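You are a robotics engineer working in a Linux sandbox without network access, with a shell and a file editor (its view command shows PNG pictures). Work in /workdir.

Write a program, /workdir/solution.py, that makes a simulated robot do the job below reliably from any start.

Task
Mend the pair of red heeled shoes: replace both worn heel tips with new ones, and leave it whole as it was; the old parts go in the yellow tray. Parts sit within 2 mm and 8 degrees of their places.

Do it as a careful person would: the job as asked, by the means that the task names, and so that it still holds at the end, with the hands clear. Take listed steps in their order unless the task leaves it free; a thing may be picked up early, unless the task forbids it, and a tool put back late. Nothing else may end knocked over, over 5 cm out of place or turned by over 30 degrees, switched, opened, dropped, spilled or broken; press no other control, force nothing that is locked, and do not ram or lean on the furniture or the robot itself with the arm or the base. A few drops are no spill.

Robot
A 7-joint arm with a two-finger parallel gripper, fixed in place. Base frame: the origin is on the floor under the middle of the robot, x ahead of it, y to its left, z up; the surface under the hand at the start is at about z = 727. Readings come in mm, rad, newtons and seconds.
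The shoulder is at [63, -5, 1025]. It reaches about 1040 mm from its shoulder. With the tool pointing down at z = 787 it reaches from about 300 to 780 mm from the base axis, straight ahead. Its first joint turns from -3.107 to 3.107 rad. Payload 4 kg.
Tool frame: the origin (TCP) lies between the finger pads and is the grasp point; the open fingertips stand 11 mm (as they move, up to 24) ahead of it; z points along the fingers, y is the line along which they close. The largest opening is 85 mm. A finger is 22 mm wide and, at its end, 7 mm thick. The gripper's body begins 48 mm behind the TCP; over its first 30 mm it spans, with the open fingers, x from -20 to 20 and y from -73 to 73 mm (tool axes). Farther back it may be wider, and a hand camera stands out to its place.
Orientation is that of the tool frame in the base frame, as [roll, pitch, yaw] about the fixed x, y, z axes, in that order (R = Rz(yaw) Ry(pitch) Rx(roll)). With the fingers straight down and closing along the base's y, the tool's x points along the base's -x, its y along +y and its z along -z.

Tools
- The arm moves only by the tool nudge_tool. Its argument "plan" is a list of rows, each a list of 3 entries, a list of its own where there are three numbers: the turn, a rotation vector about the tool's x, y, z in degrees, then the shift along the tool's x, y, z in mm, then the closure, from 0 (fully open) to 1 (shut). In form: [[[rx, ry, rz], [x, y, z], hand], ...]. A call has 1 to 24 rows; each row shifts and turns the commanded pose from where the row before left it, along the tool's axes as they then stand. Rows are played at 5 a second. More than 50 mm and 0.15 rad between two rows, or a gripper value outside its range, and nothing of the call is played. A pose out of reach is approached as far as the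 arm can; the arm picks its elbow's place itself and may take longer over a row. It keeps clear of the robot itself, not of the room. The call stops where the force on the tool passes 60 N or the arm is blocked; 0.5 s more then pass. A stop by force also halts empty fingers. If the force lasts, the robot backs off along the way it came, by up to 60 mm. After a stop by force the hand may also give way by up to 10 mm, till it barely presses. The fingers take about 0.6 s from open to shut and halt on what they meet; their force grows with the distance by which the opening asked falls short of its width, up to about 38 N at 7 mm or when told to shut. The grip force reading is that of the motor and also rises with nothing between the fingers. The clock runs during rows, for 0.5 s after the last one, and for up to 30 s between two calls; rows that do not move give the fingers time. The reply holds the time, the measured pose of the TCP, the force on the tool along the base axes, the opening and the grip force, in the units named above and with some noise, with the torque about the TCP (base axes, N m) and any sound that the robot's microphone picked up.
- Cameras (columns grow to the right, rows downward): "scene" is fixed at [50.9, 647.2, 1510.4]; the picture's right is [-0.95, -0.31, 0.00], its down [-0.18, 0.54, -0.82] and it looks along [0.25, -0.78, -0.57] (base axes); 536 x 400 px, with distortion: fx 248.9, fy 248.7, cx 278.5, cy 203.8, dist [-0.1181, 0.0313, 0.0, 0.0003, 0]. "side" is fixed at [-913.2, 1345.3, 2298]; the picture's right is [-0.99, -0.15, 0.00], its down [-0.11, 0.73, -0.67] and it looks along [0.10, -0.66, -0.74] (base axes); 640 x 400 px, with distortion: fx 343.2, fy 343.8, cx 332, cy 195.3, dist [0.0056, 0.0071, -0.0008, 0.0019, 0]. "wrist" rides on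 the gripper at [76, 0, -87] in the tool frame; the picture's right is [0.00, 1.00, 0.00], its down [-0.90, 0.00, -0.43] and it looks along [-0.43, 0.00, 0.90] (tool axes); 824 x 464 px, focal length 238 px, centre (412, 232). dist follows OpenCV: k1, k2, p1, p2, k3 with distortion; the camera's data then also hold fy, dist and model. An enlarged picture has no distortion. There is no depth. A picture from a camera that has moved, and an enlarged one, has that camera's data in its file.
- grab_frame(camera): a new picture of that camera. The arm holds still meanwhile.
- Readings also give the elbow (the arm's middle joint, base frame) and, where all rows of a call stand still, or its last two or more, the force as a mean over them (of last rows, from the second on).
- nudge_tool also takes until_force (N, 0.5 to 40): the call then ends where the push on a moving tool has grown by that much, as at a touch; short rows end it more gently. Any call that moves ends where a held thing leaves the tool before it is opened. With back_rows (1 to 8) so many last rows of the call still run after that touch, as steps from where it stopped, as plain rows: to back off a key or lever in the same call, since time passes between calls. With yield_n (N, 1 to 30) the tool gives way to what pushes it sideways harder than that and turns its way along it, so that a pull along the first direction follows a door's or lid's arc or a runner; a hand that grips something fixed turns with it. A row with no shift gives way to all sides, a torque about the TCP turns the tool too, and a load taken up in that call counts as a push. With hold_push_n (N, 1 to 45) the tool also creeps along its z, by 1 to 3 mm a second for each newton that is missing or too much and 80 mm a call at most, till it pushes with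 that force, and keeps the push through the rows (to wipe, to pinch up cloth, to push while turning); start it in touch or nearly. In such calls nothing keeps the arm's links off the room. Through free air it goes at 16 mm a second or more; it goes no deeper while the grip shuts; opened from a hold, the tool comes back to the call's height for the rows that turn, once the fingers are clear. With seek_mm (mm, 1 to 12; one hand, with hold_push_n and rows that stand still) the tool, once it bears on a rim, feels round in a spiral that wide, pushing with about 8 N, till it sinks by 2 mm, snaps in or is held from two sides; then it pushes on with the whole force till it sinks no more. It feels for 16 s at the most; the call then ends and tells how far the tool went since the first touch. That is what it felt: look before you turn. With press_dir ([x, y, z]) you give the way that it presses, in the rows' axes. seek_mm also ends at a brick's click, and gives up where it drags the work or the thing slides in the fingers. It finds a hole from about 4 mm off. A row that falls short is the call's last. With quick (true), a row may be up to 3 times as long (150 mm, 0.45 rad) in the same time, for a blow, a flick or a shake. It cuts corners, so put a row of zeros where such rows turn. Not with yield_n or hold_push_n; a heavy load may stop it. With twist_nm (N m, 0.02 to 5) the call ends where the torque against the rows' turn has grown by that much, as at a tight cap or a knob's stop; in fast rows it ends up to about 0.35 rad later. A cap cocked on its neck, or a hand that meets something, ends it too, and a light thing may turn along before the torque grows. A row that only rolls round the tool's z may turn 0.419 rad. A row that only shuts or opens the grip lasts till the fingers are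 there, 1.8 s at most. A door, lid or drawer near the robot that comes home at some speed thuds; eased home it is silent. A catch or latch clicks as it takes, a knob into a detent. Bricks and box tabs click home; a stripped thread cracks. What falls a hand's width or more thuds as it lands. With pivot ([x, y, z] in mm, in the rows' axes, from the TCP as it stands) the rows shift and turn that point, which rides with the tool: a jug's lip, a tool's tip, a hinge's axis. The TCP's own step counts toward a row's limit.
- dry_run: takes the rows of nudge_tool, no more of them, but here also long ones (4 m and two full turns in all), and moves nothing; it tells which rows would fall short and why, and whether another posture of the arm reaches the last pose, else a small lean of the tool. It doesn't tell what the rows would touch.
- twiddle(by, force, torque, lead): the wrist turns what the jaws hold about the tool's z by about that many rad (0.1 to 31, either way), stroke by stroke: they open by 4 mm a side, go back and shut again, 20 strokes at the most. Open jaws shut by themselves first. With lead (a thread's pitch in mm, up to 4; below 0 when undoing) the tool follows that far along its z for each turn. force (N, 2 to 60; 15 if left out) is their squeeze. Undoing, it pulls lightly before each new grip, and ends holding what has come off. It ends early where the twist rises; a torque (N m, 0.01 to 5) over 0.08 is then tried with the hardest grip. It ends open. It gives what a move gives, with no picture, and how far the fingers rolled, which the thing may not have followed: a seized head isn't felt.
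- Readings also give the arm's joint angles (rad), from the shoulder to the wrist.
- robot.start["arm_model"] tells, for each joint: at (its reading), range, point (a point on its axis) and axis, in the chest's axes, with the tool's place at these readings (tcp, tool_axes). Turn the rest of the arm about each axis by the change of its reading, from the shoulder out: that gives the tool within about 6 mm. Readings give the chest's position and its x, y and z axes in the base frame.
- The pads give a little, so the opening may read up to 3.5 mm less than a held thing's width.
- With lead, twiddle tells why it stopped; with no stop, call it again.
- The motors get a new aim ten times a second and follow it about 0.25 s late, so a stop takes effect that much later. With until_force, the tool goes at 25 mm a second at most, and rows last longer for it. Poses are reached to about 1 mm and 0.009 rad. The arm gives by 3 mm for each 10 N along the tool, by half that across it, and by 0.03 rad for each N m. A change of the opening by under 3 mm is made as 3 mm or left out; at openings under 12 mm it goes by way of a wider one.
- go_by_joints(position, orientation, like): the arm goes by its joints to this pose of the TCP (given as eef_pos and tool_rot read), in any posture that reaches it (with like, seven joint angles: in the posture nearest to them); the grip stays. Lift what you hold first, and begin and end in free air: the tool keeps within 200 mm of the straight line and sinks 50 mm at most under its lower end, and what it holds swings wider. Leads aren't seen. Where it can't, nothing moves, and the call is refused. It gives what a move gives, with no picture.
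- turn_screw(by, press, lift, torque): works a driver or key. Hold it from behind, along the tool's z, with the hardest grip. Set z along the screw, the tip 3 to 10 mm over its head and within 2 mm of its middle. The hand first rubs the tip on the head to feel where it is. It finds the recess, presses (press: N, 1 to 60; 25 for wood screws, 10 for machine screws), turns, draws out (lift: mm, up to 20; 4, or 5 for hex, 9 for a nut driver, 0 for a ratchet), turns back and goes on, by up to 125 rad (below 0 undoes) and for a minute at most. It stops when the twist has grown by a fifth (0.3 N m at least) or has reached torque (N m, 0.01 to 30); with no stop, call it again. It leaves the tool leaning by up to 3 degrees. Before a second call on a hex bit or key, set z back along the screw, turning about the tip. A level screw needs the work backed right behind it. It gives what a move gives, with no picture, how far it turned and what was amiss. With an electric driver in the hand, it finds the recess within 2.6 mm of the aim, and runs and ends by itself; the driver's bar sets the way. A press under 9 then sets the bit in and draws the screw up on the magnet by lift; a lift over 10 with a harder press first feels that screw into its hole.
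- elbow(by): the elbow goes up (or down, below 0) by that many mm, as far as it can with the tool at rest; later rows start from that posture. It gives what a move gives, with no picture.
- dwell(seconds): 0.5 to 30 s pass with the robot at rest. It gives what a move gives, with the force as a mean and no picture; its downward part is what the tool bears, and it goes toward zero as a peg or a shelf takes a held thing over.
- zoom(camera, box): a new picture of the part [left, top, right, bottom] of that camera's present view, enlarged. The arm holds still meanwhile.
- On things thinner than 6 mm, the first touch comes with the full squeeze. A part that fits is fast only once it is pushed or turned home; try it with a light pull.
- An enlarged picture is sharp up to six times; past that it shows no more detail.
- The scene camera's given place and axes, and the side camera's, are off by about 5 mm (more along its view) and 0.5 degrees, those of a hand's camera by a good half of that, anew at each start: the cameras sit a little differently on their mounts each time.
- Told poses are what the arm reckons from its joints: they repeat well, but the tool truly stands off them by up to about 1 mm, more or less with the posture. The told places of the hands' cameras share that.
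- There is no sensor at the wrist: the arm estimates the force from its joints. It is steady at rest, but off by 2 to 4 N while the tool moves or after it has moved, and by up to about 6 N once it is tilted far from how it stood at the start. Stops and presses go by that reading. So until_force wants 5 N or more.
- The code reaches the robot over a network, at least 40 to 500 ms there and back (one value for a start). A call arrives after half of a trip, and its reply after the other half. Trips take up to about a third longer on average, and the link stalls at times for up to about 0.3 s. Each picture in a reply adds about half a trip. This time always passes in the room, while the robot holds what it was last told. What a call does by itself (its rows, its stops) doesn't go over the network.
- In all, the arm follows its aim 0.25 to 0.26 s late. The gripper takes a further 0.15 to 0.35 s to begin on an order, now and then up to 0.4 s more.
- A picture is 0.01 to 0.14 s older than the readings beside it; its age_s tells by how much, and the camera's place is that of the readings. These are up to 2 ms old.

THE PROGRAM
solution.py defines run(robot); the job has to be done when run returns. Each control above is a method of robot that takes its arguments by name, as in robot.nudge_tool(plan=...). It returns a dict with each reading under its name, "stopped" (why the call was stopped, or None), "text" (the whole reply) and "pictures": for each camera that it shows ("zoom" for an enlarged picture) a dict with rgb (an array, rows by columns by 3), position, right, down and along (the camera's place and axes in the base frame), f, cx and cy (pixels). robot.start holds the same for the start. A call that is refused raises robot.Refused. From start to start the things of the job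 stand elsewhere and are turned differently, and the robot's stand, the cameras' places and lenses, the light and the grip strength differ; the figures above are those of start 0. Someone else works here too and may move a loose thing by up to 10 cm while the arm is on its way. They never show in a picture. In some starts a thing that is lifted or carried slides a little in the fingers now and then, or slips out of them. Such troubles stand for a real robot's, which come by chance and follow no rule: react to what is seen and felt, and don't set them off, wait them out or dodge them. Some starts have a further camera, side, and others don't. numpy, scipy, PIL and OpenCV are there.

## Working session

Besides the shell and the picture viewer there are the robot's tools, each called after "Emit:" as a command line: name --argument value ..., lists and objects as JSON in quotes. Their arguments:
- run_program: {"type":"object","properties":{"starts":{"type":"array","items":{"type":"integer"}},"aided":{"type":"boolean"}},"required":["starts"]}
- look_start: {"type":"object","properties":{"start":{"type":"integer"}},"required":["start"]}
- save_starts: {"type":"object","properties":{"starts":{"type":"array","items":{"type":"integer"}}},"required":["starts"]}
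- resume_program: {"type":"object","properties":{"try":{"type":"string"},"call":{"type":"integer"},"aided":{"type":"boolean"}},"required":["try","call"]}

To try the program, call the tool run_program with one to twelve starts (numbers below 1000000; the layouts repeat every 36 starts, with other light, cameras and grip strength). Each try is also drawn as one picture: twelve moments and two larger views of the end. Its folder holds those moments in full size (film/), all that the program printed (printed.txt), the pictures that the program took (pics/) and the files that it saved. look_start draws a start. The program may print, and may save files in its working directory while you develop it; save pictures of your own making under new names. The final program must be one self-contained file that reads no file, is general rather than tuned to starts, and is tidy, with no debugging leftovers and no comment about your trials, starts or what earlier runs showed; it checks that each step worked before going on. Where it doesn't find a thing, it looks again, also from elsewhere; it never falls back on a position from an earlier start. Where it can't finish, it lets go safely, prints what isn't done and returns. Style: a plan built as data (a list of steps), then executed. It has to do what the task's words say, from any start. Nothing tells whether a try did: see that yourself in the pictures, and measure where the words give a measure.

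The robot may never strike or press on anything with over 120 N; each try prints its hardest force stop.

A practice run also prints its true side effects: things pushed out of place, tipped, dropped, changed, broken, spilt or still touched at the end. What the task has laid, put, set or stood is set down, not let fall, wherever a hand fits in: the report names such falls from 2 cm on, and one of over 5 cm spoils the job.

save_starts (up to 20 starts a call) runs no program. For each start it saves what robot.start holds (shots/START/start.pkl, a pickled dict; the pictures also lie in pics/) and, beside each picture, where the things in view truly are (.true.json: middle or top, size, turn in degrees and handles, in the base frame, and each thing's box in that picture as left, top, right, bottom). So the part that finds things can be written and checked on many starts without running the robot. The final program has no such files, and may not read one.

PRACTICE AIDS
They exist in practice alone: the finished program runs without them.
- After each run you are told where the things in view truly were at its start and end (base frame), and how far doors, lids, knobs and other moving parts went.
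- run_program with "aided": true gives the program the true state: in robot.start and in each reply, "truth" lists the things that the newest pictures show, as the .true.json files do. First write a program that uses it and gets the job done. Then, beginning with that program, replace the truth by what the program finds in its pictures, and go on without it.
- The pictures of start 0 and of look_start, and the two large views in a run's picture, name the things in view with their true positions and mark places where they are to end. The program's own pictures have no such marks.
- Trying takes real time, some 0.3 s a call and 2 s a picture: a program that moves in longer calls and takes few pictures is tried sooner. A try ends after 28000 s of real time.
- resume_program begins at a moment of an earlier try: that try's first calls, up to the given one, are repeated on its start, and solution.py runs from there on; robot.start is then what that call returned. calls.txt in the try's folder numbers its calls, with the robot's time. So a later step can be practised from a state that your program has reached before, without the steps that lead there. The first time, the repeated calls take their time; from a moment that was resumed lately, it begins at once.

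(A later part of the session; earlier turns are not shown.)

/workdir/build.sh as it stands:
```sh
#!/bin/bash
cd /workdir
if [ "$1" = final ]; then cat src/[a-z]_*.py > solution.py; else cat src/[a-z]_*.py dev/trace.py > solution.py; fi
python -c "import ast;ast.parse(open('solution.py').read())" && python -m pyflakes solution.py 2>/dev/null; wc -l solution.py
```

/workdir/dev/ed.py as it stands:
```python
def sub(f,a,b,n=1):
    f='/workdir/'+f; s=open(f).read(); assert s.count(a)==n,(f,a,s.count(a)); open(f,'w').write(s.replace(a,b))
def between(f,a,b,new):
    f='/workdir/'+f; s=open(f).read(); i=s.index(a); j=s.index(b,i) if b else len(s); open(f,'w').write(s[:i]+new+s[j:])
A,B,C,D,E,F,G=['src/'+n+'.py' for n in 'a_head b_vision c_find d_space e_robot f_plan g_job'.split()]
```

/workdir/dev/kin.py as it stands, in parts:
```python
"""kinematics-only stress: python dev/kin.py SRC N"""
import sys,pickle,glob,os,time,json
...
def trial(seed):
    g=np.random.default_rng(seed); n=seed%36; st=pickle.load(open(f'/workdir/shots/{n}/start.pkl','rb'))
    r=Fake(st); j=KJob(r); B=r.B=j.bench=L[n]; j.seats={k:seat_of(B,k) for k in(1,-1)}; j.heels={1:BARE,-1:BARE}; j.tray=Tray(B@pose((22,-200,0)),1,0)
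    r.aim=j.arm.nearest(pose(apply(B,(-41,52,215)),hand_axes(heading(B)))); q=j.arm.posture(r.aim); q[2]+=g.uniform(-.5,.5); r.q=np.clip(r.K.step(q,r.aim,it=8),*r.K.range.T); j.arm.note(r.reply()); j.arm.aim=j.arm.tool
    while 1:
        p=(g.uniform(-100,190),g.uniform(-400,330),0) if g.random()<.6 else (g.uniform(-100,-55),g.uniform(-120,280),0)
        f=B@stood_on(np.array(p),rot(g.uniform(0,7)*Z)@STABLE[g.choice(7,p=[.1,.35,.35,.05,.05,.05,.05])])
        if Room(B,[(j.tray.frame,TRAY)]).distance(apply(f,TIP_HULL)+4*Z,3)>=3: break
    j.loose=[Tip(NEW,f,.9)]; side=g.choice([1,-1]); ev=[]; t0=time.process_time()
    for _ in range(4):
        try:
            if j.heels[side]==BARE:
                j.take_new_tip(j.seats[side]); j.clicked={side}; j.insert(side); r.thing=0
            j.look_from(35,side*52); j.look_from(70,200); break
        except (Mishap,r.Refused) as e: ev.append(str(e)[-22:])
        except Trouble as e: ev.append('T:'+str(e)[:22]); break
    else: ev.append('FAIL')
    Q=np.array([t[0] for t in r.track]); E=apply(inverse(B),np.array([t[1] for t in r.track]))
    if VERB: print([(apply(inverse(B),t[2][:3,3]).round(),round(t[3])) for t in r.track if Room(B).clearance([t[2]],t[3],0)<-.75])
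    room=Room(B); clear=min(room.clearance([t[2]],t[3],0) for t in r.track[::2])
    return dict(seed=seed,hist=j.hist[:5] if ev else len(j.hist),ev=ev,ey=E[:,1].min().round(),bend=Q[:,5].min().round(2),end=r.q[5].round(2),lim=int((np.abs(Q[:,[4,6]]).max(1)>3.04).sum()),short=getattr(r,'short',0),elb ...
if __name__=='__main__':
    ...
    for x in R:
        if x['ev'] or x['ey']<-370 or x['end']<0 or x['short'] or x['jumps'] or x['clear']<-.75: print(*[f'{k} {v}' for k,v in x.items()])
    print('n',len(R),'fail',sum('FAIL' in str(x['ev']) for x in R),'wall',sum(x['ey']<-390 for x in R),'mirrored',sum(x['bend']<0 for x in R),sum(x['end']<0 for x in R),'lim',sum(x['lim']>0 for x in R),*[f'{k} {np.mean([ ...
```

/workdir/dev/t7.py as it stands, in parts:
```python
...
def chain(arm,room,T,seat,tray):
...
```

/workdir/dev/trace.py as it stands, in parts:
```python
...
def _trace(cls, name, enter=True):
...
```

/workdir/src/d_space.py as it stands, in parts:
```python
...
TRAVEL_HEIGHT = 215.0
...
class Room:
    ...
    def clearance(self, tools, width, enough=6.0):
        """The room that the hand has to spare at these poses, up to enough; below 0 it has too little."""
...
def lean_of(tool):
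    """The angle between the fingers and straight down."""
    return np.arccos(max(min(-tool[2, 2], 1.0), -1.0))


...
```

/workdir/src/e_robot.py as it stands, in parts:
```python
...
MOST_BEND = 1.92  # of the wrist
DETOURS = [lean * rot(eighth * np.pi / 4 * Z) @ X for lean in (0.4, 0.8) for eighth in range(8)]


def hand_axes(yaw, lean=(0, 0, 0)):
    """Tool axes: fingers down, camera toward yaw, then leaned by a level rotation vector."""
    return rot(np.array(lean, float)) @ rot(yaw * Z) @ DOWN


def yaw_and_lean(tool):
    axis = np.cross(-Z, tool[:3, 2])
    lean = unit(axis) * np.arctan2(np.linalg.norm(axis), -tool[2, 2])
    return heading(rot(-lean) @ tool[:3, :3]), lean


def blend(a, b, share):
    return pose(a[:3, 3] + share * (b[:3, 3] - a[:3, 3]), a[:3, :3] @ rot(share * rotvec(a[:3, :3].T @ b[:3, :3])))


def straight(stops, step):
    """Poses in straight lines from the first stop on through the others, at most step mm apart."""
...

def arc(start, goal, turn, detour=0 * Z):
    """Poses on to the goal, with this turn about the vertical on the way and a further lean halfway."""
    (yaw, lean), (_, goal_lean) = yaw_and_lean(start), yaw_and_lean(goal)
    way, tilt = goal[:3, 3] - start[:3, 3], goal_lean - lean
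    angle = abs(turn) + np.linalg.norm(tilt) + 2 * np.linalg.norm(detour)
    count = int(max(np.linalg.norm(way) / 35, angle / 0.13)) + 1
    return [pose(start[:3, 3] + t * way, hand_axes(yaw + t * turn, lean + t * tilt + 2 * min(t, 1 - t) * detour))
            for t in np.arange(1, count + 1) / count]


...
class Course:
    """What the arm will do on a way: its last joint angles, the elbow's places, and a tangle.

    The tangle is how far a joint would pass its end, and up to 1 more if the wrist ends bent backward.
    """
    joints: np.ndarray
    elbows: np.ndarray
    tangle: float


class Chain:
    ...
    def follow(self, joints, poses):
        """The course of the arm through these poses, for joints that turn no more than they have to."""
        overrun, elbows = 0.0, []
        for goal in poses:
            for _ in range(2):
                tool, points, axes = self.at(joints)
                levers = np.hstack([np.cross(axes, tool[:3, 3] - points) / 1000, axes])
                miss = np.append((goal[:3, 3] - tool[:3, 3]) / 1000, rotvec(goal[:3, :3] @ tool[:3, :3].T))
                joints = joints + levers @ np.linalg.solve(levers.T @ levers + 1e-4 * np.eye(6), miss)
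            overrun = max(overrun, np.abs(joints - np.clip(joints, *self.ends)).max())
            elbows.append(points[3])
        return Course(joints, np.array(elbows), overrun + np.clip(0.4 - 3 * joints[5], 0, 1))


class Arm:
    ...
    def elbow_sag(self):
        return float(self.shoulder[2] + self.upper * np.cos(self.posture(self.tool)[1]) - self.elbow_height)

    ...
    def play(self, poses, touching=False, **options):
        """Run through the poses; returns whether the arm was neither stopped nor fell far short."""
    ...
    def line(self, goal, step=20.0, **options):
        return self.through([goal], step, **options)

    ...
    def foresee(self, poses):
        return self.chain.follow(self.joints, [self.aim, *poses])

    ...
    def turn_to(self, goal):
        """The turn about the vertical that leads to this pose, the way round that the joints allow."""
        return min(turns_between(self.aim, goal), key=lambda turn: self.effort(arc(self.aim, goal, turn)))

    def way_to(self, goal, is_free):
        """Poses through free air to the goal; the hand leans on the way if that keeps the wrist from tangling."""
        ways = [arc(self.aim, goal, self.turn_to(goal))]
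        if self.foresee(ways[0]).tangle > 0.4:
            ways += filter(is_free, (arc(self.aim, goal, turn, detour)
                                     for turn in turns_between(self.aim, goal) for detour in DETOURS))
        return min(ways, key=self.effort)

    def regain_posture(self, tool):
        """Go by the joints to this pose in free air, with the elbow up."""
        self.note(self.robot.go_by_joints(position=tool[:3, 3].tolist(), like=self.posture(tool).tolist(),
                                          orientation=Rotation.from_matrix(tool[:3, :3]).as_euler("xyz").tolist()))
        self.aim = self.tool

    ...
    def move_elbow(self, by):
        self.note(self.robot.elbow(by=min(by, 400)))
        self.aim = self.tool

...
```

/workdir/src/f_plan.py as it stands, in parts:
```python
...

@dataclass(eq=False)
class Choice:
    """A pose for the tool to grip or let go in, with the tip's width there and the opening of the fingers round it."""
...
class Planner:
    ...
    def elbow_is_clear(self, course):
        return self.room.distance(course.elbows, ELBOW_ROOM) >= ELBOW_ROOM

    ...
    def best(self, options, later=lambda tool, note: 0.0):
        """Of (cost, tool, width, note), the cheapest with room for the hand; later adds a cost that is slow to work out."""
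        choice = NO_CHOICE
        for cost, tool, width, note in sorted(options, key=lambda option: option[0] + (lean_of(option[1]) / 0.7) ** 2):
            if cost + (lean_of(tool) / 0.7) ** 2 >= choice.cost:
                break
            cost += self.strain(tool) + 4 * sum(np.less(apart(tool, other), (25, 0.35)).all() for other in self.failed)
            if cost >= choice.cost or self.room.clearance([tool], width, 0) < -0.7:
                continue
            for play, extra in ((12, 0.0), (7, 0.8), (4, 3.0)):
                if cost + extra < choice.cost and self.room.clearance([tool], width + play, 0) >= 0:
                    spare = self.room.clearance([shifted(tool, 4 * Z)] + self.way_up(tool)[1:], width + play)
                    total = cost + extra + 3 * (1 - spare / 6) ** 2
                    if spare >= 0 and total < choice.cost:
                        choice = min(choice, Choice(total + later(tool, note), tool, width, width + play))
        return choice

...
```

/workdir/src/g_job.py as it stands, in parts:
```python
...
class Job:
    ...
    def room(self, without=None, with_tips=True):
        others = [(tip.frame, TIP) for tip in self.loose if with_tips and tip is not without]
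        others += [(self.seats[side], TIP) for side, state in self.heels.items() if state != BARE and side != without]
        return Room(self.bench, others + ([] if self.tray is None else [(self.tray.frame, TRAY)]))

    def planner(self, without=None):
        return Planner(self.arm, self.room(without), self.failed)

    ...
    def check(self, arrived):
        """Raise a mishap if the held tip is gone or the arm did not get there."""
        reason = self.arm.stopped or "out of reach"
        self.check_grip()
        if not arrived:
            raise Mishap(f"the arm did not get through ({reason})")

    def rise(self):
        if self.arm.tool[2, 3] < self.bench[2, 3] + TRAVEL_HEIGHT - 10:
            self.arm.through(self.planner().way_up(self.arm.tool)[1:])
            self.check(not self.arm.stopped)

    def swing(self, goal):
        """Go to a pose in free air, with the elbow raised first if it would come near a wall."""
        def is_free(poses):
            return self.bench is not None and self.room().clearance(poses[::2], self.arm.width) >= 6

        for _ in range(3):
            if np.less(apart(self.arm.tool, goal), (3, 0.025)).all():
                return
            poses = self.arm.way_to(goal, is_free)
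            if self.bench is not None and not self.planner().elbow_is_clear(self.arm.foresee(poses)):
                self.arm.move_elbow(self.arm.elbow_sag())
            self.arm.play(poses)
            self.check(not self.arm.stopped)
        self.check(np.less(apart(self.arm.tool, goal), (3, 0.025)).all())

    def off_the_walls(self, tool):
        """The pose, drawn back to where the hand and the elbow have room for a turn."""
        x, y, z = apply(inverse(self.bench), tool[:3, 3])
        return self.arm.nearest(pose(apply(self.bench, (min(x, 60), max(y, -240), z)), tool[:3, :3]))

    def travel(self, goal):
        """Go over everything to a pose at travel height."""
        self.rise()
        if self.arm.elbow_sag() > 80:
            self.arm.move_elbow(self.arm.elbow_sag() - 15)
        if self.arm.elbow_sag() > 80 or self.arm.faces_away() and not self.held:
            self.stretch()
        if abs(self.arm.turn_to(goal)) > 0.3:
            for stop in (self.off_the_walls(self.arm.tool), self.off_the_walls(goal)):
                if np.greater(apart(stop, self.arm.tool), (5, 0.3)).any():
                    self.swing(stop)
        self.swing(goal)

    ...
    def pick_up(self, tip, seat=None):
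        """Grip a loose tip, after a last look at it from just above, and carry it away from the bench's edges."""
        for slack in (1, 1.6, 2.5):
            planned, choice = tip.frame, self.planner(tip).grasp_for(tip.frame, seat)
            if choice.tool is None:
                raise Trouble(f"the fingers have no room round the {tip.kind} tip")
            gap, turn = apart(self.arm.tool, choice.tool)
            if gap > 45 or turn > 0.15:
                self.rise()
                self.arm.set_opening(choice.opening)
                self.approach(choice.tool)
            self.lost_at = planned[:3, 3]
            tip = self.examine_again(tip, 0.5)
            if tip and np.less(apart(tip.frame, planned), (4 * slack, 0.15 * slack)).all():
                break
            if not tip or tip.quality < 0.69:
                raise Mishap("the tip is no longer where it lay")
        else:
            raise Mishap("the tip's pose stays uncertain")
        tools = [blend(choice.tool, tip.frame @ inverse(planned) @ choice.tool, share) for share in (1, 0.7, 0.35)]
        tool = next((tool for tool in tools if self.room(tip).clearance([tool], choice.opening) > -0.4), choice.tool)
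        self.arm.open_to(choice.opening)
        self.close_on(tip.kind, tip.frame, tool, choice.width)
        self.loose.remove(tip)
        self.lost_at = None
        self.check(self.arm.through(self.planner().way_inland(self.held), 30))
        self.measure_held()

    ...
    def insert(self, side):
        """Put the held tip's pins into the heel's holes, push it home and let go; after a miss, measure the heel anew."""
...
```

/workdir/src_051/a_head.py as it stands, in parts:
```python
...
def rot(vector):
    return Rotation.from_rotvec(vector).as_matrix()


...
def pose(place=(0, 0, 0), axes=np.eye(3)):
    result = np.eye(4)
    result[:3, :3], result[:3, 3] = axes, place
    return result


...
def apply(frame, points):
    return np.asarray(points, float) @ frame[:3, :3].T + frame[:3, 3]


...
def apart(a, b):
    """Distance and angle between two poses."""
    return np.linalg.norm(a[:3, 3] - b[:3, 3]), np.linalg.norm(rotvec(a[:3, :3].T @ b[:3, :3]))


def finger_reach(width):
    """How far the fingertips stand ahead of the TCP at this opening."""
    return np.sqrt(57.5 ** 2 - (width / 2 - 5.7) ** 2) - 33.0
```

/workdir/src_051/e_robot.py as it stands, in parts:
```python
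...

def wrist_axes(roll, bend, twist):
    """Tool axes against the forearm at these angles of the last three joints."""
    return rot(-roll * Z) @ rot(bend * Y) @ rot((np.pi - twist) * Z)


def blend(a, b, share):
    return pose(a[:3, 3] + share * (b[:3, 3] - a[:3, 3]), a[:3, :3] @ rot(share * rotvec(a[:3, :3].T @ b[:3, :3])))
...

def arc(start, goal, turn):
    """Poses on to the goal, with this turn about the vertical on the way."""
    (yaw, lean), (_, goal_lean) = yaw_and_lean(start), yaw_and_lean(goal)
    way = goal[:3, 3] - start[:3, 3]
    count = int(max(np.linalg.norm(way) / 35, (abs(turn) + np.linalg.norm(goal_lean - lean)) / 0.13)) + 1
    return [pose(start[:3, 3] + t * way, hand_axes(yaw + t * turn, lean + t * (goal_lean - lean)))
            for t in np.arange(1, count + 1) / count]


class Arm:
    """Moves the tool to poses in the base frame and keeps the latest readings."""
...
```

```bash
cd /workdir/dev && python - <<'E'
from ed import *
sub(E,'''DETOURS = [lean * rot(eighth * np.pi / 4 * Z) @ X for lean in (0.4, 0.8) for eighth in range(8)]
''','')
between(E,'def arc(','@dataclass\nclass Course','''def arc(start, goal, turn):
    """Poses on to the goal, with this turn about the vertical on the way."""
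    (yaw, lean), (_, goal_lean) = yaw_and_lean(start), yaw_and_lean(goal)
    way = goal[:3, 3] - start[:3, 3]
    count = int(max(np.linalg.norm(way) / 35, (abs(turn) + np.linalg.norm(goal_lean - lean)) / 0.13)) + 1
    return [pose(start[:3, 3] + t * way, hand_axes(yaw + t * turn, lean + t * (goal_lean - lean)))
            for t in np.arange(1, count + 1) / count]


''')
sub(E,'def blend(','''def wrist_axes(roll, bend, twist):
    """Tool axes against the forearm at these angles of the last three joints."""
    return rot(-roll * Z) @ rot(bend * Y) @ rot((np.pi - twist) * Z)


def blend(''')
sub(E,'and up to 1 more if the wrist ends bent backward.','and somewhat more if the wrist ends upside down.')
sub(E,'overrun + np.clip(0.4 - 3 * joints[5], 0, 1))','overrun + 0.2 * (joints[5] < 0 and abs(joints[4]) > 1.2))')
between(E,'    def way_to(','    def regain_posture','''    def way_to(self, goal):
        return arc(self.aim, goal, self.turn_to(goal))

    def is_wound(self):
        """Whether the wrist is straight or bends upward, as after a far lean outward."""
        return self.joints[5] < 0.25 or abs(self.joints[4]) > 1.7

    def unwinding(self):
        """Poses that turn the tool about the TCP till the wrist bends downward again."""
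        poses, joints = [self.aim], self.joints
        while (joints[5] < 0.35 or abs(joints[4]) > 1.2) and len(poses) < 70:
            roll, bend, twist = joints[4:]
            step = 0.2 * np.sign(roll)
            rolled = (roll - step, max(bend - 0.1, 0.45), np.clip(twist + step, -2.6, 2.6))
            goal = wrist_axes(*rolled) if bend > 0.35 else wrist_axes(roll, bend + 0.1, twist)
            steps = straight([poses[-1], poses[-1] @ pose(axes=wrist_axes(roll, bend, twist).T @ goal)], 20)
            poses, joints = poses + steps, self.chain.follow(joints, steps).joints
        return poses[1:]

''')
between(G,'    def swing(','    def off_the_walls','''    def swing(self, goal):
        """Go to a pose in free air, with the elbow raised first if it would come near a wall."""
        for _ in range(3):
            if not is_near(self.arm.tool, goal, 3, 0.025):
                if self.bench is not None and not self.planner().elbow_is_clear(self.arm.foresee(self.arm.way_to(goal))):
                    self.arm.move_elbow(self.arm.elbow_sag())
                self.arm.play(self.arm.way_to(goal))
                self.check(not self.arm.stopped)
        self.check(is_near(self.arm.tool, goal, 3, 0.025))

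    def unwind(self):
        """Bend the wrist downward again: on the spot if there is room, else over the front of the bench."""
        if self.room().clearance(self.arm.unwinding(), self.arm.width) < 6:
            self.arm.line(pose(apply(self.bench, (-70, 130, TRAVEL_HEIGHT)), self.arm.aim[:3, :3]))
            self.check(not self.arm.stopped)
        self.arm.play(self.arm.unwinding())
        self.check(not self.arm.stopped)

''')
sub(G,'''        self.rise()
        if self.arm.elbow_sag() > 80:
''','''        self.rise()
        if self.arm.is_wound():
            self.unwind()
        if self.arm.elbow_sag() > 80:
''')
sub(G,'if np.greater(apart(stop, self.arm.tool), (5, 0.3)).any():','if not is_near(stop, self.arm.tool, 5, 0.3):')
sub(G,'''            gap, turn = apart(self.arm.tool, choice.tool)
            if gap > 45 or turn > 0.15:
''','''            if not is_near(self.arm.tool, choice.tool, 45, 0.15):
''')
sub(G,'np.less(apart(tip.frame, planned), (4 * slack, 0.15 * slack)).all()','is_near(tip.frame, planned, 4 * slack, 0.15 * slack)')
sub(F,'np.less(apart(tool, other), (25, 0.35)).all()','is_near(tool, other, 25, 0.35)')
sub(A,'def finger_reach','''def is_near(a, b, gap, turn):
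    return bool(np.less(apart(a, b), (gap, turn)).all())


def finger_reach''')
sub('dev/kin.py',"x['end']<0 or","x['end']<0 or x['ez']<250 or")
sub('dev/kin.py',"ey=E[:,1].min().round(),","ey=E[:,1].min().round(),ez=E[:,2].min().round(),lean=round(np.degrees(max(lean_of(t[2]) for t in r.track))),")
sub('dev/kin.py',"x['end']<0 or x","x['bend']<.2 or x")
E
cd ..; time python dev/kin.py src 0:550 | sed 's/  */ /g' | cut -c1-320
```

```text
seed 2 hist 2 ev [] ey -61.0 ez 392.0 lean 40 bend -0.11 end 1.04 lim 0 short 0 elbows 1 jumps 0 clear 0 t 70 hold 27 cpu 3
seed 12 hist 2 ev [] ey -131.0 ez 420.0 lean 25 bend 0.18 end 1.35 lim 0 short 0 elbows 0 jumps 0 clear 0 t 64 hold 24 cpu 1
seed 15 hist 1 ev [] ey -84.0 ez 509.0 lean 20 bend 0.08 end 1.3 lim 0 short 0 elbows 0 jumps 0 clear 0 t 33 hold 14 cpu 1
seed 22 hist 3 ev [] ey -113.0 ez 304.0 lean 53 bend 0.19 end 1.04 lim 11 short 0 elbows 1 jumps 0 clear 0 t 92 hold 34 cpu 17
seed 27 hist 2 ev [] ey -5.0 ez 473.0 lean 25 bend 0.09 end 1.23 lim 0 short 0 elbows 0 jumps 0 clear 0 t 56 hold 20 cpu 3
seed 33 hist 1 ev [] ey -295.0 ez 477.0 lean 30 bend 0.1 end 1.36 lim 0 short 0 elbows 0 jumps 0 clear 0 t 35 hold 12 cpu 1
seed 35 hist 2 ev [] ey -232.0 ez 357.0 lean 45 bend -0.27 end 1.56 lim 0 short 0 elbows 1 jumps 0 clear 0 t 59 hold 21 cpu 3
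seed 48 hist 1 ev [] ey -13.0 ez 491.0 lean 20 bend 0.14 end 1.35 lim 0 short 0 elbows 0 jumps 0 clear 0 t 30 hold 11 cpu 0
seed 51 hist 2 ev [] ey -92.0 ez 437.0 lean 46 bend 0.18 end 1.3 lim 0 short 0 elbows 0 jumps 0 clear 0 t 66 hold 23 cpu 2
seed 52 hist 3 ev [] ey -273.0 ez 430.0 lean 52 bend -0.63 end 1.22 lim 0 short 0 elbows 0 jumps 0 clear 0 t 109 hold 35 cpu 12
seed 62 hist ['[-1. 0. 0.]>[-1. 0. 0.]@[-65. -9.]/-82'] ev ['T:the fingers have no ro'] ey 186.0 ez 691.0 lean 0 bend 1.01 end 1.01 lim 0 short 0 elbows 0 jumps 0 clear 0 t 2 hold 0 cpu 6
seed 81 hist 2 ev [] ey -250.0 ez 446.0 lean 30 bend 0.15 end 1.15 lim 0 short 0 elbows 0 jumps 0 clear 0 t 55 hold 19 cpu 9
seed 82 hist 1 ev [] ey -84.0 ez 497.0 lean 55 bend -0.0 end 1.29 lim 0 short 0 elbows 0 jumps 0 clear 0 t 39 hold 14 cpu 1
seed 91 hist 2 ev [] ey -51.0 ez 440.0 lean 41 bend 0.14 end 1.22 lim 0 short 0 elbows 0 jumps 0 clear 0 t 51 hold 21 cpu 2
seed 93 hist 3 ev [] ey -301.0 ez 395.0 lean 53 bend 0.09 end 1.32 lim 0 short 0 elbows 0 jumps 0 clear 0 t 107 hold 45 cpu 16
seed 107 hist 2 ev [] ey -226.0 ez 429.0 lean 30 bend 0.12 end 1.55 lim 0 short 0 elbows 0 jumps 0 clear -0.1 t 68 hold 28 cpu 2
seed 121 hist 1 ev [] ey -107.0 ez 563.0 lean 30 bend 0.18 end 1.11 lim 0 short 0 elbows 0 jumps 0 clear 0 t 32 hold 12 cpu 1
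seed 125 hist 1 ev [] ey 179.0 ez 544.0 lean 47 bend -0.03 end 1.08 lim 0 short 0 elbows 0 jumps 0 clear 0 t 49 hold 24 cpu 1
seed 131 hist 4 ev [] ey -291.0 ez 394.0 lean 52 bend -0.19 end 1.07 lim 0 short 0 elbows 0 jumps 0 clear 0 t 127 hold 45 cpu 20
seed 140 hist 2 ev [] ey -78.0 ez 425.0 lean 25 bend 0.15 end 1.23 lim 0 short 0 elbows 0 jumps 0 clear 0 t 61 hold 22 cpu 2
seed 146 hist ['[-1. 0. 0.]>[-1. 0. 0.]@[ 110. -339.]/29'] ev ['T:the fingers have no ro'] ey 60.0 ez 527.0 lean 15 bend 1.09 end 1.26 lim 0 short 0 elbows 0 jumps 0 clear 0 t 4 hold 0 cpu 2
seed 147 hist 1 ev [] ey -41.0 ez 546.0 lean 20 bend 0.02 end 1.27 lim 0 short 0 elbows 0 jumps 0 clear 0 t 30 hold 11 cpu 0
seed 150 hist 2 ev [] ey 108.0 ez 524.0 lean 25 bend -0.0 end 1.08 lim 0 short 0 elbows 0 jumps 0 clear 0 t 57 hold 21 cpu 2
seed 158 hist 3 ev [] ey -120.0 ez 393.0 lean 60 bend -0.1 end 1.44 lim 0 short 0 elbows 0 jumps 0 clear 0 t 95 hold 42 cpu 3
seed 161 hist 1 ev [] ey 188.0 ez 591.0 lean 20 bend -0.01 end 1.09 lim 0 short 0 elbows 0 jumps 0 clear 0 t 31 hold 13 cpu 0
seed 172 hist 2 ev [] ey 158.0 ez 568.0 lean 20 bend 0.17 end 1.05 lim 0 short 0 elbows 0 jumps 0 clear -0.0 t 67 hold 22 cpu 1
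seed 174 hist 2 ev [] ey 135.0 ez 539.0 lean 20 bend 0.04 end 1.03 lim 0 short 0 elbows 0 jumps 0 clear 0 t 68 hold 21 cpu 21
seed 177 hist 1 ev [] ey -136.0 ez 472.0 lean 20 bend 0.08 end 1.35 lim 0 short 0 elbows 0 jumps 0 clear 0 t 39 hold 16 cpu 1
seed 180 hist 1 ev [] ey -127.0 ez 559.0 lean 25 bend 0.13 end 1.2 lim 0 short 0 elbows 0 jumps 0 clear 0 t 33 hold 12 cpu 0
seed 188 hist 1 ev [] ey -25.0 ez 550.0 lean 20 bend 0.09 end 1.17 lim 0 short 0 elbows 0 jumps 0 clear 0 t 30 hold 11 cpu 0
seed 208 hist 1 ev [] ey 101.0 ez 488.0 lean 20 bend 0.15 end 1.04 lim 0 short 0 elbows 0 jumps 0 clear 0 t 29 hold 9 cpu 0
seed 209 hist 1 ev [] ey -197.0 ez 468.0 lean 30 bend 0.14 end 1.26 lim 0 short 0 elbows 0 jumps 0 clear 0 t 35 hold 11 cpu 0
seed 210 hist 1 ev [] ey 171.0 ez 593.0 lean 20 bend 0.16 end 1.03 lim 0 short 0 elbows 0 jumps 0 clear 0 t 28 hold 8 cpu 0
seed 211 hist 2 ev [] ey -256.0 ez 424.0 lean 20 bend 0.14 end 1.22 lim 0 short 0 elbows 0 jumps 0 clear 0 t 55 hold 20 cpu 1
seed 212 hist 2 ev [] ey -76.0 ez 479.0 lean 30 bend 0.17 end 1.21 lim 0 short 0 elbows 0 jumps 0 clear 0 t 59 hold 25 cpu 1
seed 217 hist 1 ev [] ey 34.0 ez 512.0 lean 55 bend 0.03 end 1.23 lim 0 short 0 elbows 0 jumps 0 clear 0 t 36 hold 14 cpu 1
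seed 219 hist 1 ev [] ey -29.0 ez 510.0 lean 30 bend -0.52 end 1.21 lim 0 short 0 elbows 0 jumps 0 clear 0 t 38 hold 15 cpu 1
seed 225 hist ['[-1. 0. 0.]>[-1. 0. 0.]@[ 190. -236.]/-97'] ev ['T:the fingers have no ro'] ey -129.0 ez 624.0 lean 0 bend 1.03 end 1.25 lim 0 short 0 elbows 0 jumps 0 clear 0 t 3 hold 0 cpu 4
seed 228 hist 1 ev [] ey -192.0 ez 428.0 lean 45 bend 0.01 end 1.35 lim 0 short 0 elbows 0 jumps 0 clear 0 t 36 hold 11 cpu 1
seed 229 hist 1 ev [] ey 35.0 ez 583.0 lean 25 bend 0.08 end 1.11 lim 0 short 0 elbows 0 jumps 0 clear 0 t 30 hold 12 cpu 1
seed 233 hist 1 ev [] ey 141.0 ez 555.0 lean 25 bend -0.08 end 1.1 lim 0 short 0 elbows 0 jumps 0 clear 0 t 31 hold 12 cpu 0
seed 246 hist 1 ev [] ey 21.0 ez 387.0 lean 42 bend -0.07 end 1.09 lim 0 short 0 elbows 0 jumps 0 clear 0 t 39 hold 17 cpu 1
seed 258 hist 2 ev [] ey 117.0 ez 521.0 lean 50 bend 0.19 end 1.1 lim 0 short 0 elbows 0 jumps 0 clear -0.2 t 70 hold 26 cpu 3
seed 278 hist 1 ev [] ey 140.0 ez 635.0 lean 20 bend 0.11 end 1.01 lim 0 short 0 elbows 0 jumps 0 clear 0 t 30 hold 10 cpu 0
seed 281 hist 1 ev [] ey -62.0 ez 510.0 lean 25 bend 0.14 end 1.26 lim 0 short 0 elbows 0 jumps 0 clear 0 t 35 hold 14 cpu 1
seed 283 hist 1 ev [] ey -191.0 ez 534.0 lean 50 bend 0.15 end 1.24 lim 0 short 0 elbows 0 jumps 0 clear 0 t 46 hold 17 cpu 1
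seed 285 hist 2 ev [] ey -314.0 ez 481.0 lean 46 bend 0.11 end 1.37 lim 0 short 0 elbows 0 jumps 0 clear 0 t 71 hold 22 cpu 3
seed 293 hist 2 ev [] ey -103.0 ez 417.0 lean 41 bend 0.18 end 1.26 lim 0 short 0 elbows 0 jumps 0 clear 0 t 62 hold 22 cpu 2
seed 297 hist 1 ev [] ey -88.0 ez 550.0 lean 20 bend 0.19 end 1.16 lim 0 short 0 elbows 0 jumps 0 clear 0 t 30 hold 10 cpu 0
seed 305 hist 1 ev [] ey 216.0 ez 532.0 lean 20 bend 0.16 end 1.09 lim 0 short 0 elbows 0 jumps 0 clear 0 t 29 hold 10 cpu 0
seed 311 hist 1 ev [] ey -45.0 ez 602.0 lean 25 bend 0.11 end 1.07 lim 0 short 0 elbows 0 jumps 0 clear 0 t 32 hold 11 cpu 1
seed 316 hist ['[-1. 0. 0.]>[-1. 0. 0.]@[ 157. -175.]/-41'] ev ['T:the fingers have no ro'] ey 127.0 ez 525.0 lean 14 bend 1.13 end 1.31 lim 0 short 0 elbows 0 jumps 0 clear 0 t 3 hold 0 cpu 3
seed 340 hist 2 ev [] ey -185.0 ez 439.0 lean 34 bend 0.19 end 1.21 lim 0 short 0 elbows 0 jumps 0 clear 0 t 65 hold 31 cpu 2
seed 347 hist 2 ev [] ey -219.0 ez 522.0 lean 52 bend 0.18 end 1.08 lim 19 short 0 elbows 0 jumps 0 clear 0 t 64 hold 24 cpu 4
seed 352 hist 1 ev [] ey 66.0 ez 519.0 lean 25 bend -0.11 end 1.09 lim 0 short 0 elbows 0 jumps 0 clear 0 t 32 hold 13 cpu 1
seed 355 hist 1 ev [] ey -99.0 ez 524.0 lean 15 bend 0.14 end 1.22 lim 0 short 0 elbows 0 jumps 0 clear 0 t 35 hold 12 cpu 1
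seed 365 hist 1 ev [] ey -124.0 ez 510.0 lean 10 bend 0.16 end 1.26 lim 0 short 0 elbows 0 jumps 0 clear 0 t 37 hold 15 cpu 1
seed 366 hist 1 ev [] ey 123.0 ez 488.0 lean 20 bend 0.06 end 1.05 lim 0 short 0 elbows 0 jumps 0 clear 0 t 29 hold 9 cpu 0
seed 371 hist 1 ev [] ey -141.0 ez 445.0 lean 20 bend 0.14 end 1.61 lim 0 short 0 elbows 0 jumps 0 clear 0 t 31 hold 13 cpu 1
seed 378 hist 4 ev [] ey -218.0 ez 366.0 lean 32 bend 0.05 end 1.37 lim 0 short 0 elbows 0 jumps 0 clear 0 t 132 hold 44 cpu 13
seed 380 hist 1 ev [] ey -286.0 ez 398.0 lean 55 bend -0.67 end 1.31 lim 0 short 0 elbows 1 jumps 0 clear 0 t 35 hold 13 cpu 1
seed 386 hist 1 ev [] ey -72.0 ez 433.0 lean 25 bend 0.11 end 1.0 lim 0 short 0 elbows 0 jumps 0 clear 0 t 41 hold 17 cpu 1
seed 387 hist 1 ev [] ey -183.0 ez 555.0 lean 20 bend -0.02 end 1.18 lim 0 short 0 elbows 0 jumps 0 clear 0 t 35 hold 14 cpu 0
seed 390 hist 1 ev [] ey 65.0 ez 560.0 lean 20 bend 0.14 end 1.04 lim 0 short 0 elbows 0 jumps 0 clear 0 t 38 hold 15 cpu 0
seed 392 hist 1 ev [] ey -219.0 ez 455.0 lean 30 bend 0.14 end 1.21 lim 0 short 0 elbows 0 jumps 0 clear 0 t 35 hold 13 cpu 0
seed 398 hist 2 ev [] ey 46.0 ez 533.0 lean 25 bend 0.0 end 1.04 lim 0 short 0 elbows 0 jumps 0 clear 0 t 64 hold 26 cpu 1
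seed 412 hist 2 ev [] ey -186.0 ez 400.0 lean 34 bend 0.17 end 1.21 lim 0 short 0 elbows 0 jumps 0 clear 0 t 75 hold 27 cpu 5
seed 413 hist 1 ev [] ey 64.0 ez 412.0 lean 35 bend -0.03 end 1.13 lim 0 short 0 elbows 0 jumps 0 clear 0 t 39 hold 16 cpu 1
seed 418 hist 2 ev [] ey 80.0 ez 592.0 lean 33 bend 0.07 end 1.04 lim 0 short 0 elbows 0 jumps 0 clear 0 t 58 hold 20 cpu 3
seed 419 hist 2 ev [] ey 23.0 ez 539.0 lean 18 bend 0.07 end 1.11 lim 0 short 0 elbows 0 jumps 0 clear 0 t 68 hold 23 cpu 5
seed 423 hist 1 ev [] ey -250.0 ez 566.0 lean 25 bend 0.09 end 1.17 lim 0 short 0 elbows 0 jumps 0 clear 0 t 31 hold 13 cpu 0
seed 433 hist 2 ev [] ey -103.0 ez 332.0 lean 45 bend 0.18 end 1.23 lim 0 short 0 elbows 1 jumps 0 clear 0 t 67 hold 28 cpu 2
seed 434 hist 2 ev [] ey 128.0 ez 572.0 lean 20 bend 0.19 end 1.04 lim 0 short 0 elbows 0 jumps 0 clear 0 t 55 hold 17 cpu 1
seed 442 hist 1 ev [] ey -100.0 ez 518.0 lean 20 bend 0.0 end 1.29 lim 0 short 0 elbows 0 jumps 0 clear 0 t 30 hold 12 cpu 0
seed 443 hist 2 ev [] ey -128.0 ez 394.0 lean 30 bend 0.13 end 1.61 lim 0 short 0 elbows 0 jumps 0 clear 0 t 65 hold 26 cpu 1
seed 449 hist ['[0. 0.57 0.82]>[0. 0.6 0.8]@[ 186. -368.]/178'] ev ['T:the fingers have no ro'] ey 153.0 ez 509.0 lean 14 bend 1.21 end 1.35 lim 0 short 0 elbows 0 jumps 0 clear 0 t 3 hold 0 cpu 2
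seed 460 hist 2 ev [] ey 190.0 ez 582.0 lean 20 bend 0.02 end 1.04 lim 0 short 0 elbows 0 jumps 0 clear 0 t 63 hold 22 cpu 3
seed 462 hist 1 ev [] ey 172.0 ez 347.0 lean 91 bend -0.53 end 1.04 lim 0 short 0 elbows 1 jumps 0 clear 0 t 42 hold 20 cpu 1
seed 474 hist ['[ 0. -0.57 0.82]>[ 0. -0.6 0.8]@[ 114. -127.]/-171'] ev ['T:the fingers have no ro'] ey 156.0 ez 522.0 lean 9 bend 1.17 end 1.42 lim 0 short 0 elbows 0 jumps 0 clear 0 t 3 hold 0 cpu 6
seed 488 hist 1 ev [] ey -109.0 ez 466.0 lean 59 bend 0.09 end 1.32 lim 0 short 0 elbows 0 jumps 0 clear 0 t 45 hold 23 cpu 1
seed 490 hist 2 ev [] ey -27.0 ez 441.0 lean 23 bend -0.09 end 1.05 lim 0 short 0 elbows 1 jumps 0 clear 0 t 74 hold 29 cpu 2
seed 492 hist 2 ev [] ey -282.0 ez 391.0 lean 72 bend -1.15 end 1.4 lim 0 short 0 elbows 0 jumps 0 clear 0 t 70 hold 26 cpu 4
seed 510 hist 1 ev [] ey 200.0 ez 559.0 lean 20 bend 0.15 end 1.05 lim 0 short 0 elbows 0 jumps 0 clear 0 t 28 hold 8 cpu 0
seed 515 hist 2 ev [] ey -98.0 ez 420.0 lean 45 bend -0.32 end 1.6 lim 0 short 0 elbows 0 jumps 0 clear 0 t 55 hold 22 cpu 2
seed 516 hist 1 ev [] ey -41.0 ez 489.0 lean 20 bend 0.15 end 1.35 lim 0 short 0 elbows 0 jumps 0 clear 0 t 29 hold 12 cpu 0
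seed 532 hist 1 ev [] ey 178.0 ez 617.0 lean 20 bend 0.1 end 1.04 lim 0 short 0 elbows 0 jumps 0 clear 0 t 29 hold 10 cpu 0
seed 537 hist 1 ev [] ey -71.0 ez 486.0 lean 20 bend 0.18 end 1.35 lim 0 short 0 elbows 0 jumps 0 clear 0 t 30 hold 11 cpu 0
seed 543 hist 1 ev [] ey -18.0 ez 532.0 lean 20 bend 0.1 end 1.21 lim 0 short 0 elbows 0 jumps 0 clear 0 t 34 hold 12 cpu 0
seed 547 hist 1 ev [] ey -142.0 ez 517.0 lean 20 bend 0.13 end 1.27 lim 0 short 0 elbows 0 jumps 0 clear 0 t 35 hold 14 cpu 0
n 550 fail 0 wall 0 mirrored 18 0 lim 11 elbows 0.03 t 45.83 hold 16.55 cpu 1.71
real	8m1.512s
user	15m49.533s
sys	0m2.262s
```

```bash
cd /workdir && sed -i "s/x\['bend'\]<.2 or x/x['end']<0 or x/" dev/kin.py && python - <<'E'
import sys; sys.path.insert(0,'dev')
from ed import *
between('dev/trace.py','_unw = Arm.unwind','\ndef _wtrace',"_trace(Job, 'unwind')\n")
E
./build.sh
```

```text
1987 solution.py
```

Emit:
run_program --starts '[102]'

```text
start 102: the program ran to its end; ended at 273 s after 172 calls; force stops 0; side effects: none; picture: runs/052_start102/film.png
truly, at the start (base frame, mm): black heel tip middle [359.0, 503.0, 740.0], turned -45.0 degrees; black heel tip middle [523.0, 278.0, 741.0], turned 107.0 degrees; worn heel tip middle [522.0, 347.0, 871.0], turned 84.0 degrees; worn heel tip middle [418.0, 358.0, 871.0], turned 84.0 degrees; scrap top [671.0, 353.0, 735.0], turned -6.0 degrees; yellow tray middle [671.0, 353.0, 745.0], turned -6.0 degrees
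truly, at the end (base frame, mm): black heel tip middle [418.0, 358.0, 871.0], turned 84.0 degrees; black heel tip middle [522.0, 347.0, 870.0], turned 84.0 degrees; worn heel tip middle [677.0, 382.0, 745.0], turned 173.0 degrees; worn heel tip middle [667.0, 323.0, 745.0], turned 84.0 degrees; scrap top [671.0, 353.0, 735.0], turned -6.0 degrees; yellow tray middle [671.0, 353.0, 745.0], turned -6.0 degrees; blue centre cleat middle [149.0, 331.0, 749.0], turned -6.0 degrees; short orange stud middle [103.0, 336.0, 751.0], turned -6.0 degrees
Trying again: the arm did not get through (stopped in row 13: the held thing left the tool; the commanded pose is now the measured one).
Trying again: the new tip did not go into the heel.
Both heels have new tips, and the worn ones are in the yellow tray.
```

```bash
cd /workdir && W=230 ./lg 052_start102 "fit_new_tip 1" | grep -v "find_tip" | head -90
```

```text
 63 84.7 fit_new_tip 1
 65 89.0 read_heel 1 -> (bare, <[ -0.4 51.8 149.2] [-0. -0. -0.]>)
 65 89.0 search new 2
 73 94.9 grasp_for 1.56 46.00 <[-71.5 -61.3 34.8] [-180. 15. -157.]> [-3.1 -0. 15.1] lean 15 yaw 180 0.0s
 73 94.9 approach <[-71.5 -61.3 34.8] [-180. 15. -157.]>
 80 110.4 held [ 1.1 -0.4 15.9] [ 23.3 -0.2 -178.2] w 32.4
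 80 110.4 way_inland 4 [-70.6 215. 48.7] [-70.6 215. 48.7] [ 60. 215. 48.7]
 81 113.4 ! stopped in row 13: the held thing left the tool; the commanded pose is now the measured on [] F [-0.1 -0.8 -1. ] w 9.6 <[-38.8 215.8 50.2] [-180. 15. -157.]> aim z -14.03 
## Trying again: the arm did not get through (stopped in row 13: the held thing left the tool; the commanded pose is now the measured one).
 82 114.7 fit_new_tip 1
 82 114.7 insert 1
 82 114.7 low_turn 5 [-38.6 215.7 50.1] [-38.6 215.7 50.1] [-38.6 215.7 50.1]
 84 116.4 find_held moved (6.80, 0.62) agree 0.45
 84 116.4 measure_held -> False
 84 116.4 held [ 1.1 -0.4 15.9] [ 23.3 -0.2 -178.2] w 9.6
 84 116.4 lay_aside <[ 0. 52. 149.8] [0. 0. 0.]>
 84 116.4 place_on_bench 1.37 21.60 <[ -5.4 235.1 37.1] [-180. 15. -144.]> 0.2s
 86 119.9 find_held moved (9.99, 0.39) agree 0.50
 86 119.9 measure_held -> False
 86 119.9 held [ 1.1 -0.4 15.9] [ 23.3 -0.2 -178.2] w 9.6
 88 123.0 ! stopped in row 5: the force on the tool changed by as much as was asked; the commanded pos [] F [-0.3 0.7 0.4] w 9.3 <[ -4.8 235.5 49.4] [ 180. 15. -144.]> aim z 11.74 
 89 124.2 ! stopped in row 3: the force on the tool changed by as much as was asked; the commanded pos [] F [-0.2 -0.3 -1.7] w 9.3 <[ -5.1 235.1 47.4] [-180. 15. -144.]> aim z 2.00 
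## Trying again: the new tip did not go into the heel.
 91 128.8 fit_new_tip 1
 93 134.0 read_heel 1 -> (bare, <[ -0.5 51.9 149.5] [-0. -0. -0.]>)
 93 134.0 search new 2
102 140.7 grasp_for 7.68 46.00 <[122.4 137.7 27.2] [180. 46. 141.]> [ 0. -4.1 15.5] lean 10 yaw -90 0.0s
102 140.7 approach <[122.4 137.7 27.2] [180. 46. 141.]>
111 159.4 held [-0.7 -0.3 16.4] [-8. -8.3 89.8] w 32.4
111 159.4 way_inland 4 [123.7 184. 41. ] [123.7 184. 65. ] [ 60. 215. 65.]
113 161.5 find_held moved (0.65, 0.02) agree 0.86
113 161.5 held [-0.6 -0.2 17. ] [-6.8 -8.1 89.2] w 32.4
113 161.5 insert 1
113 161.5 low_turn 27 [ 59.5 214.8 85.2] [ 59.5 214.8 85.2] [ 59.5 214.8 85.2]
116 169.1 find_held moved (0.19, 0.01) agree 0.84
116 169.1 held [-0.4 -0.2 16.9] [-6.5 -7.3 89.4] w 32.4
118 176.3 SEEK ['mean force: [-1.81, -2.1, 10.7]', 'the tool went since the first touch: [0.3, -0.1, -9.8]', 'heard: snap', 'stopped in row 3: it sank and bears again, or is held from two sides; the commanded pose is now the 
122 183.5 read_heel 1 -> (new, <[ 0.1 51.8 149.9] [ 0. -0. 0.]>)
122 183.5 fit_new_tip -1
124 185.1 read_heel -1 -> (bare, <[ -0.2 -52.2 149.2] [-0. -0. 0.]>)
124 185.1 search new 1
128 188.1 grasp_for 10.61 45.97 <[-13.5 233. 35.7] [173. -16. -49.]> [ 0. 18.7 0.5] lean 75 yaw 90 0.0s
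128 188.1 approach <[-13.5 233. 35.7] [173. -16. -49.]>
131 195.2 grasp_for 10.79 45.97 <[-11.7 227.4 35. ] [-180. -0. -51.]> [ 0. -18.4 -4.5] lean 90 yaw -90 0.0s
132 198.7 approach <[-11.7 227.4 35. ] [-180. -0. -51.]>
138 207.3 held [-4.5 0.4 18.4] [-69.7 -69.3 69.1] w 32.4
138 207.3 way_inland 4 [-11.1 227.6 46.8] [-11.1 227.6 46.8] [ 60. 215. 46.8]
140 208.8 find_held moved (1.68, 0.02) agree 0.79
140 208.8 held [-5.3 0.1 19.8] [-69.9 -70.3 68.3] w 32.4
140 208.8 lay_aside <[ -0. -52. 149.8] [0. 0. 0.]>
140 208.8 place_on_bench 6.46 44.40 <[-66.2 232.1 34.9] [ 180. 31. -114.]> 5.5s
142 219.5 find_held moved (0.15, 0.01) agree 0.81
142 219.5 held [-5.5 0.1 19.8] [-69.2 -70.3 68.7] w 32.4
146 227.1 search new 1
151 233.8 grasp_for 1.42 46.00 <[-61.4 242.3 31.9] [ 179. -25. -115.]> [ 0. -4.1 15.5] lean 10 yaw -90 0.0s
151 233.8 approach <[-61.4 242.3 31.9] [ 179. -25. -115.]>
157 246.2 held [-1.6 0. 16.6] [-7.8 -7.6 89.8] w 32.4
157 246.2 way_inland 5 [-60.5 215. 56.6] [-60.5 215. 80.6] [ 60.1 215. 80.6]
159 248.8 find_held moved (0.74, 0.02) agree 0.84
159 248.8 held [-0.9 -0.2 16.7] [-7.1 -8.7 89.7] w 32.4
159 248.8 insert -1
159 248.8 low_turn 8 [ 59.3 214.4 80.4] [ 59.3 214.4 80.4] [ 59.3 214.4 80.4]
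161 251.5 find_held moved (0.08, 0.00) agree 0.85
161 251.5 held [-0.9 -0.2 16.7] [-7.3 -8.7 89.6] w 32.4
163 259.4 SEEK ['mean force: [-2.67, -0.58, 11.69]', 'the tool went since the first touch: [0.2, 0.5, -8.1]', 'heard: snap', 'stopped in row 3: it sank and bears again, or is held from two sides; the commanded pose is now the
167 266.7 read_heel -1 -> (new, <[ 0.4 -52.2 149.7] [ 0. 0. -0.]>)
169 268.7 tray <[ 22. -200. 0.] [0. 0. 0.]> 1.0 0.45394897
171 268.7 count_in_tray 2 -> 2
171 268.7 empty_hand
171 268.7 clear_hand
## Both heels have new tips, and the worn ones are in the yellow tray.
```

```bash
cd /workdir && ./build.sh && python dev/kin.py src 550:620 | sed 's/  */ /g' | cut -c1-320
```

```text
1997 solution.py
seed 619 hist 2 ev [] ey -190.0 ez 433.0 lean 30 bend 0.05 end 1.28 lim 9 short 0 elbows 1 jumps 1 clear -0.6 t 76 hold 29 cpu 2
n 70 fail 0 wall 0 mirrored 5 0 lim 1 elbows 0.03 t 48.43 hold 17.56 cpu 1.73
```

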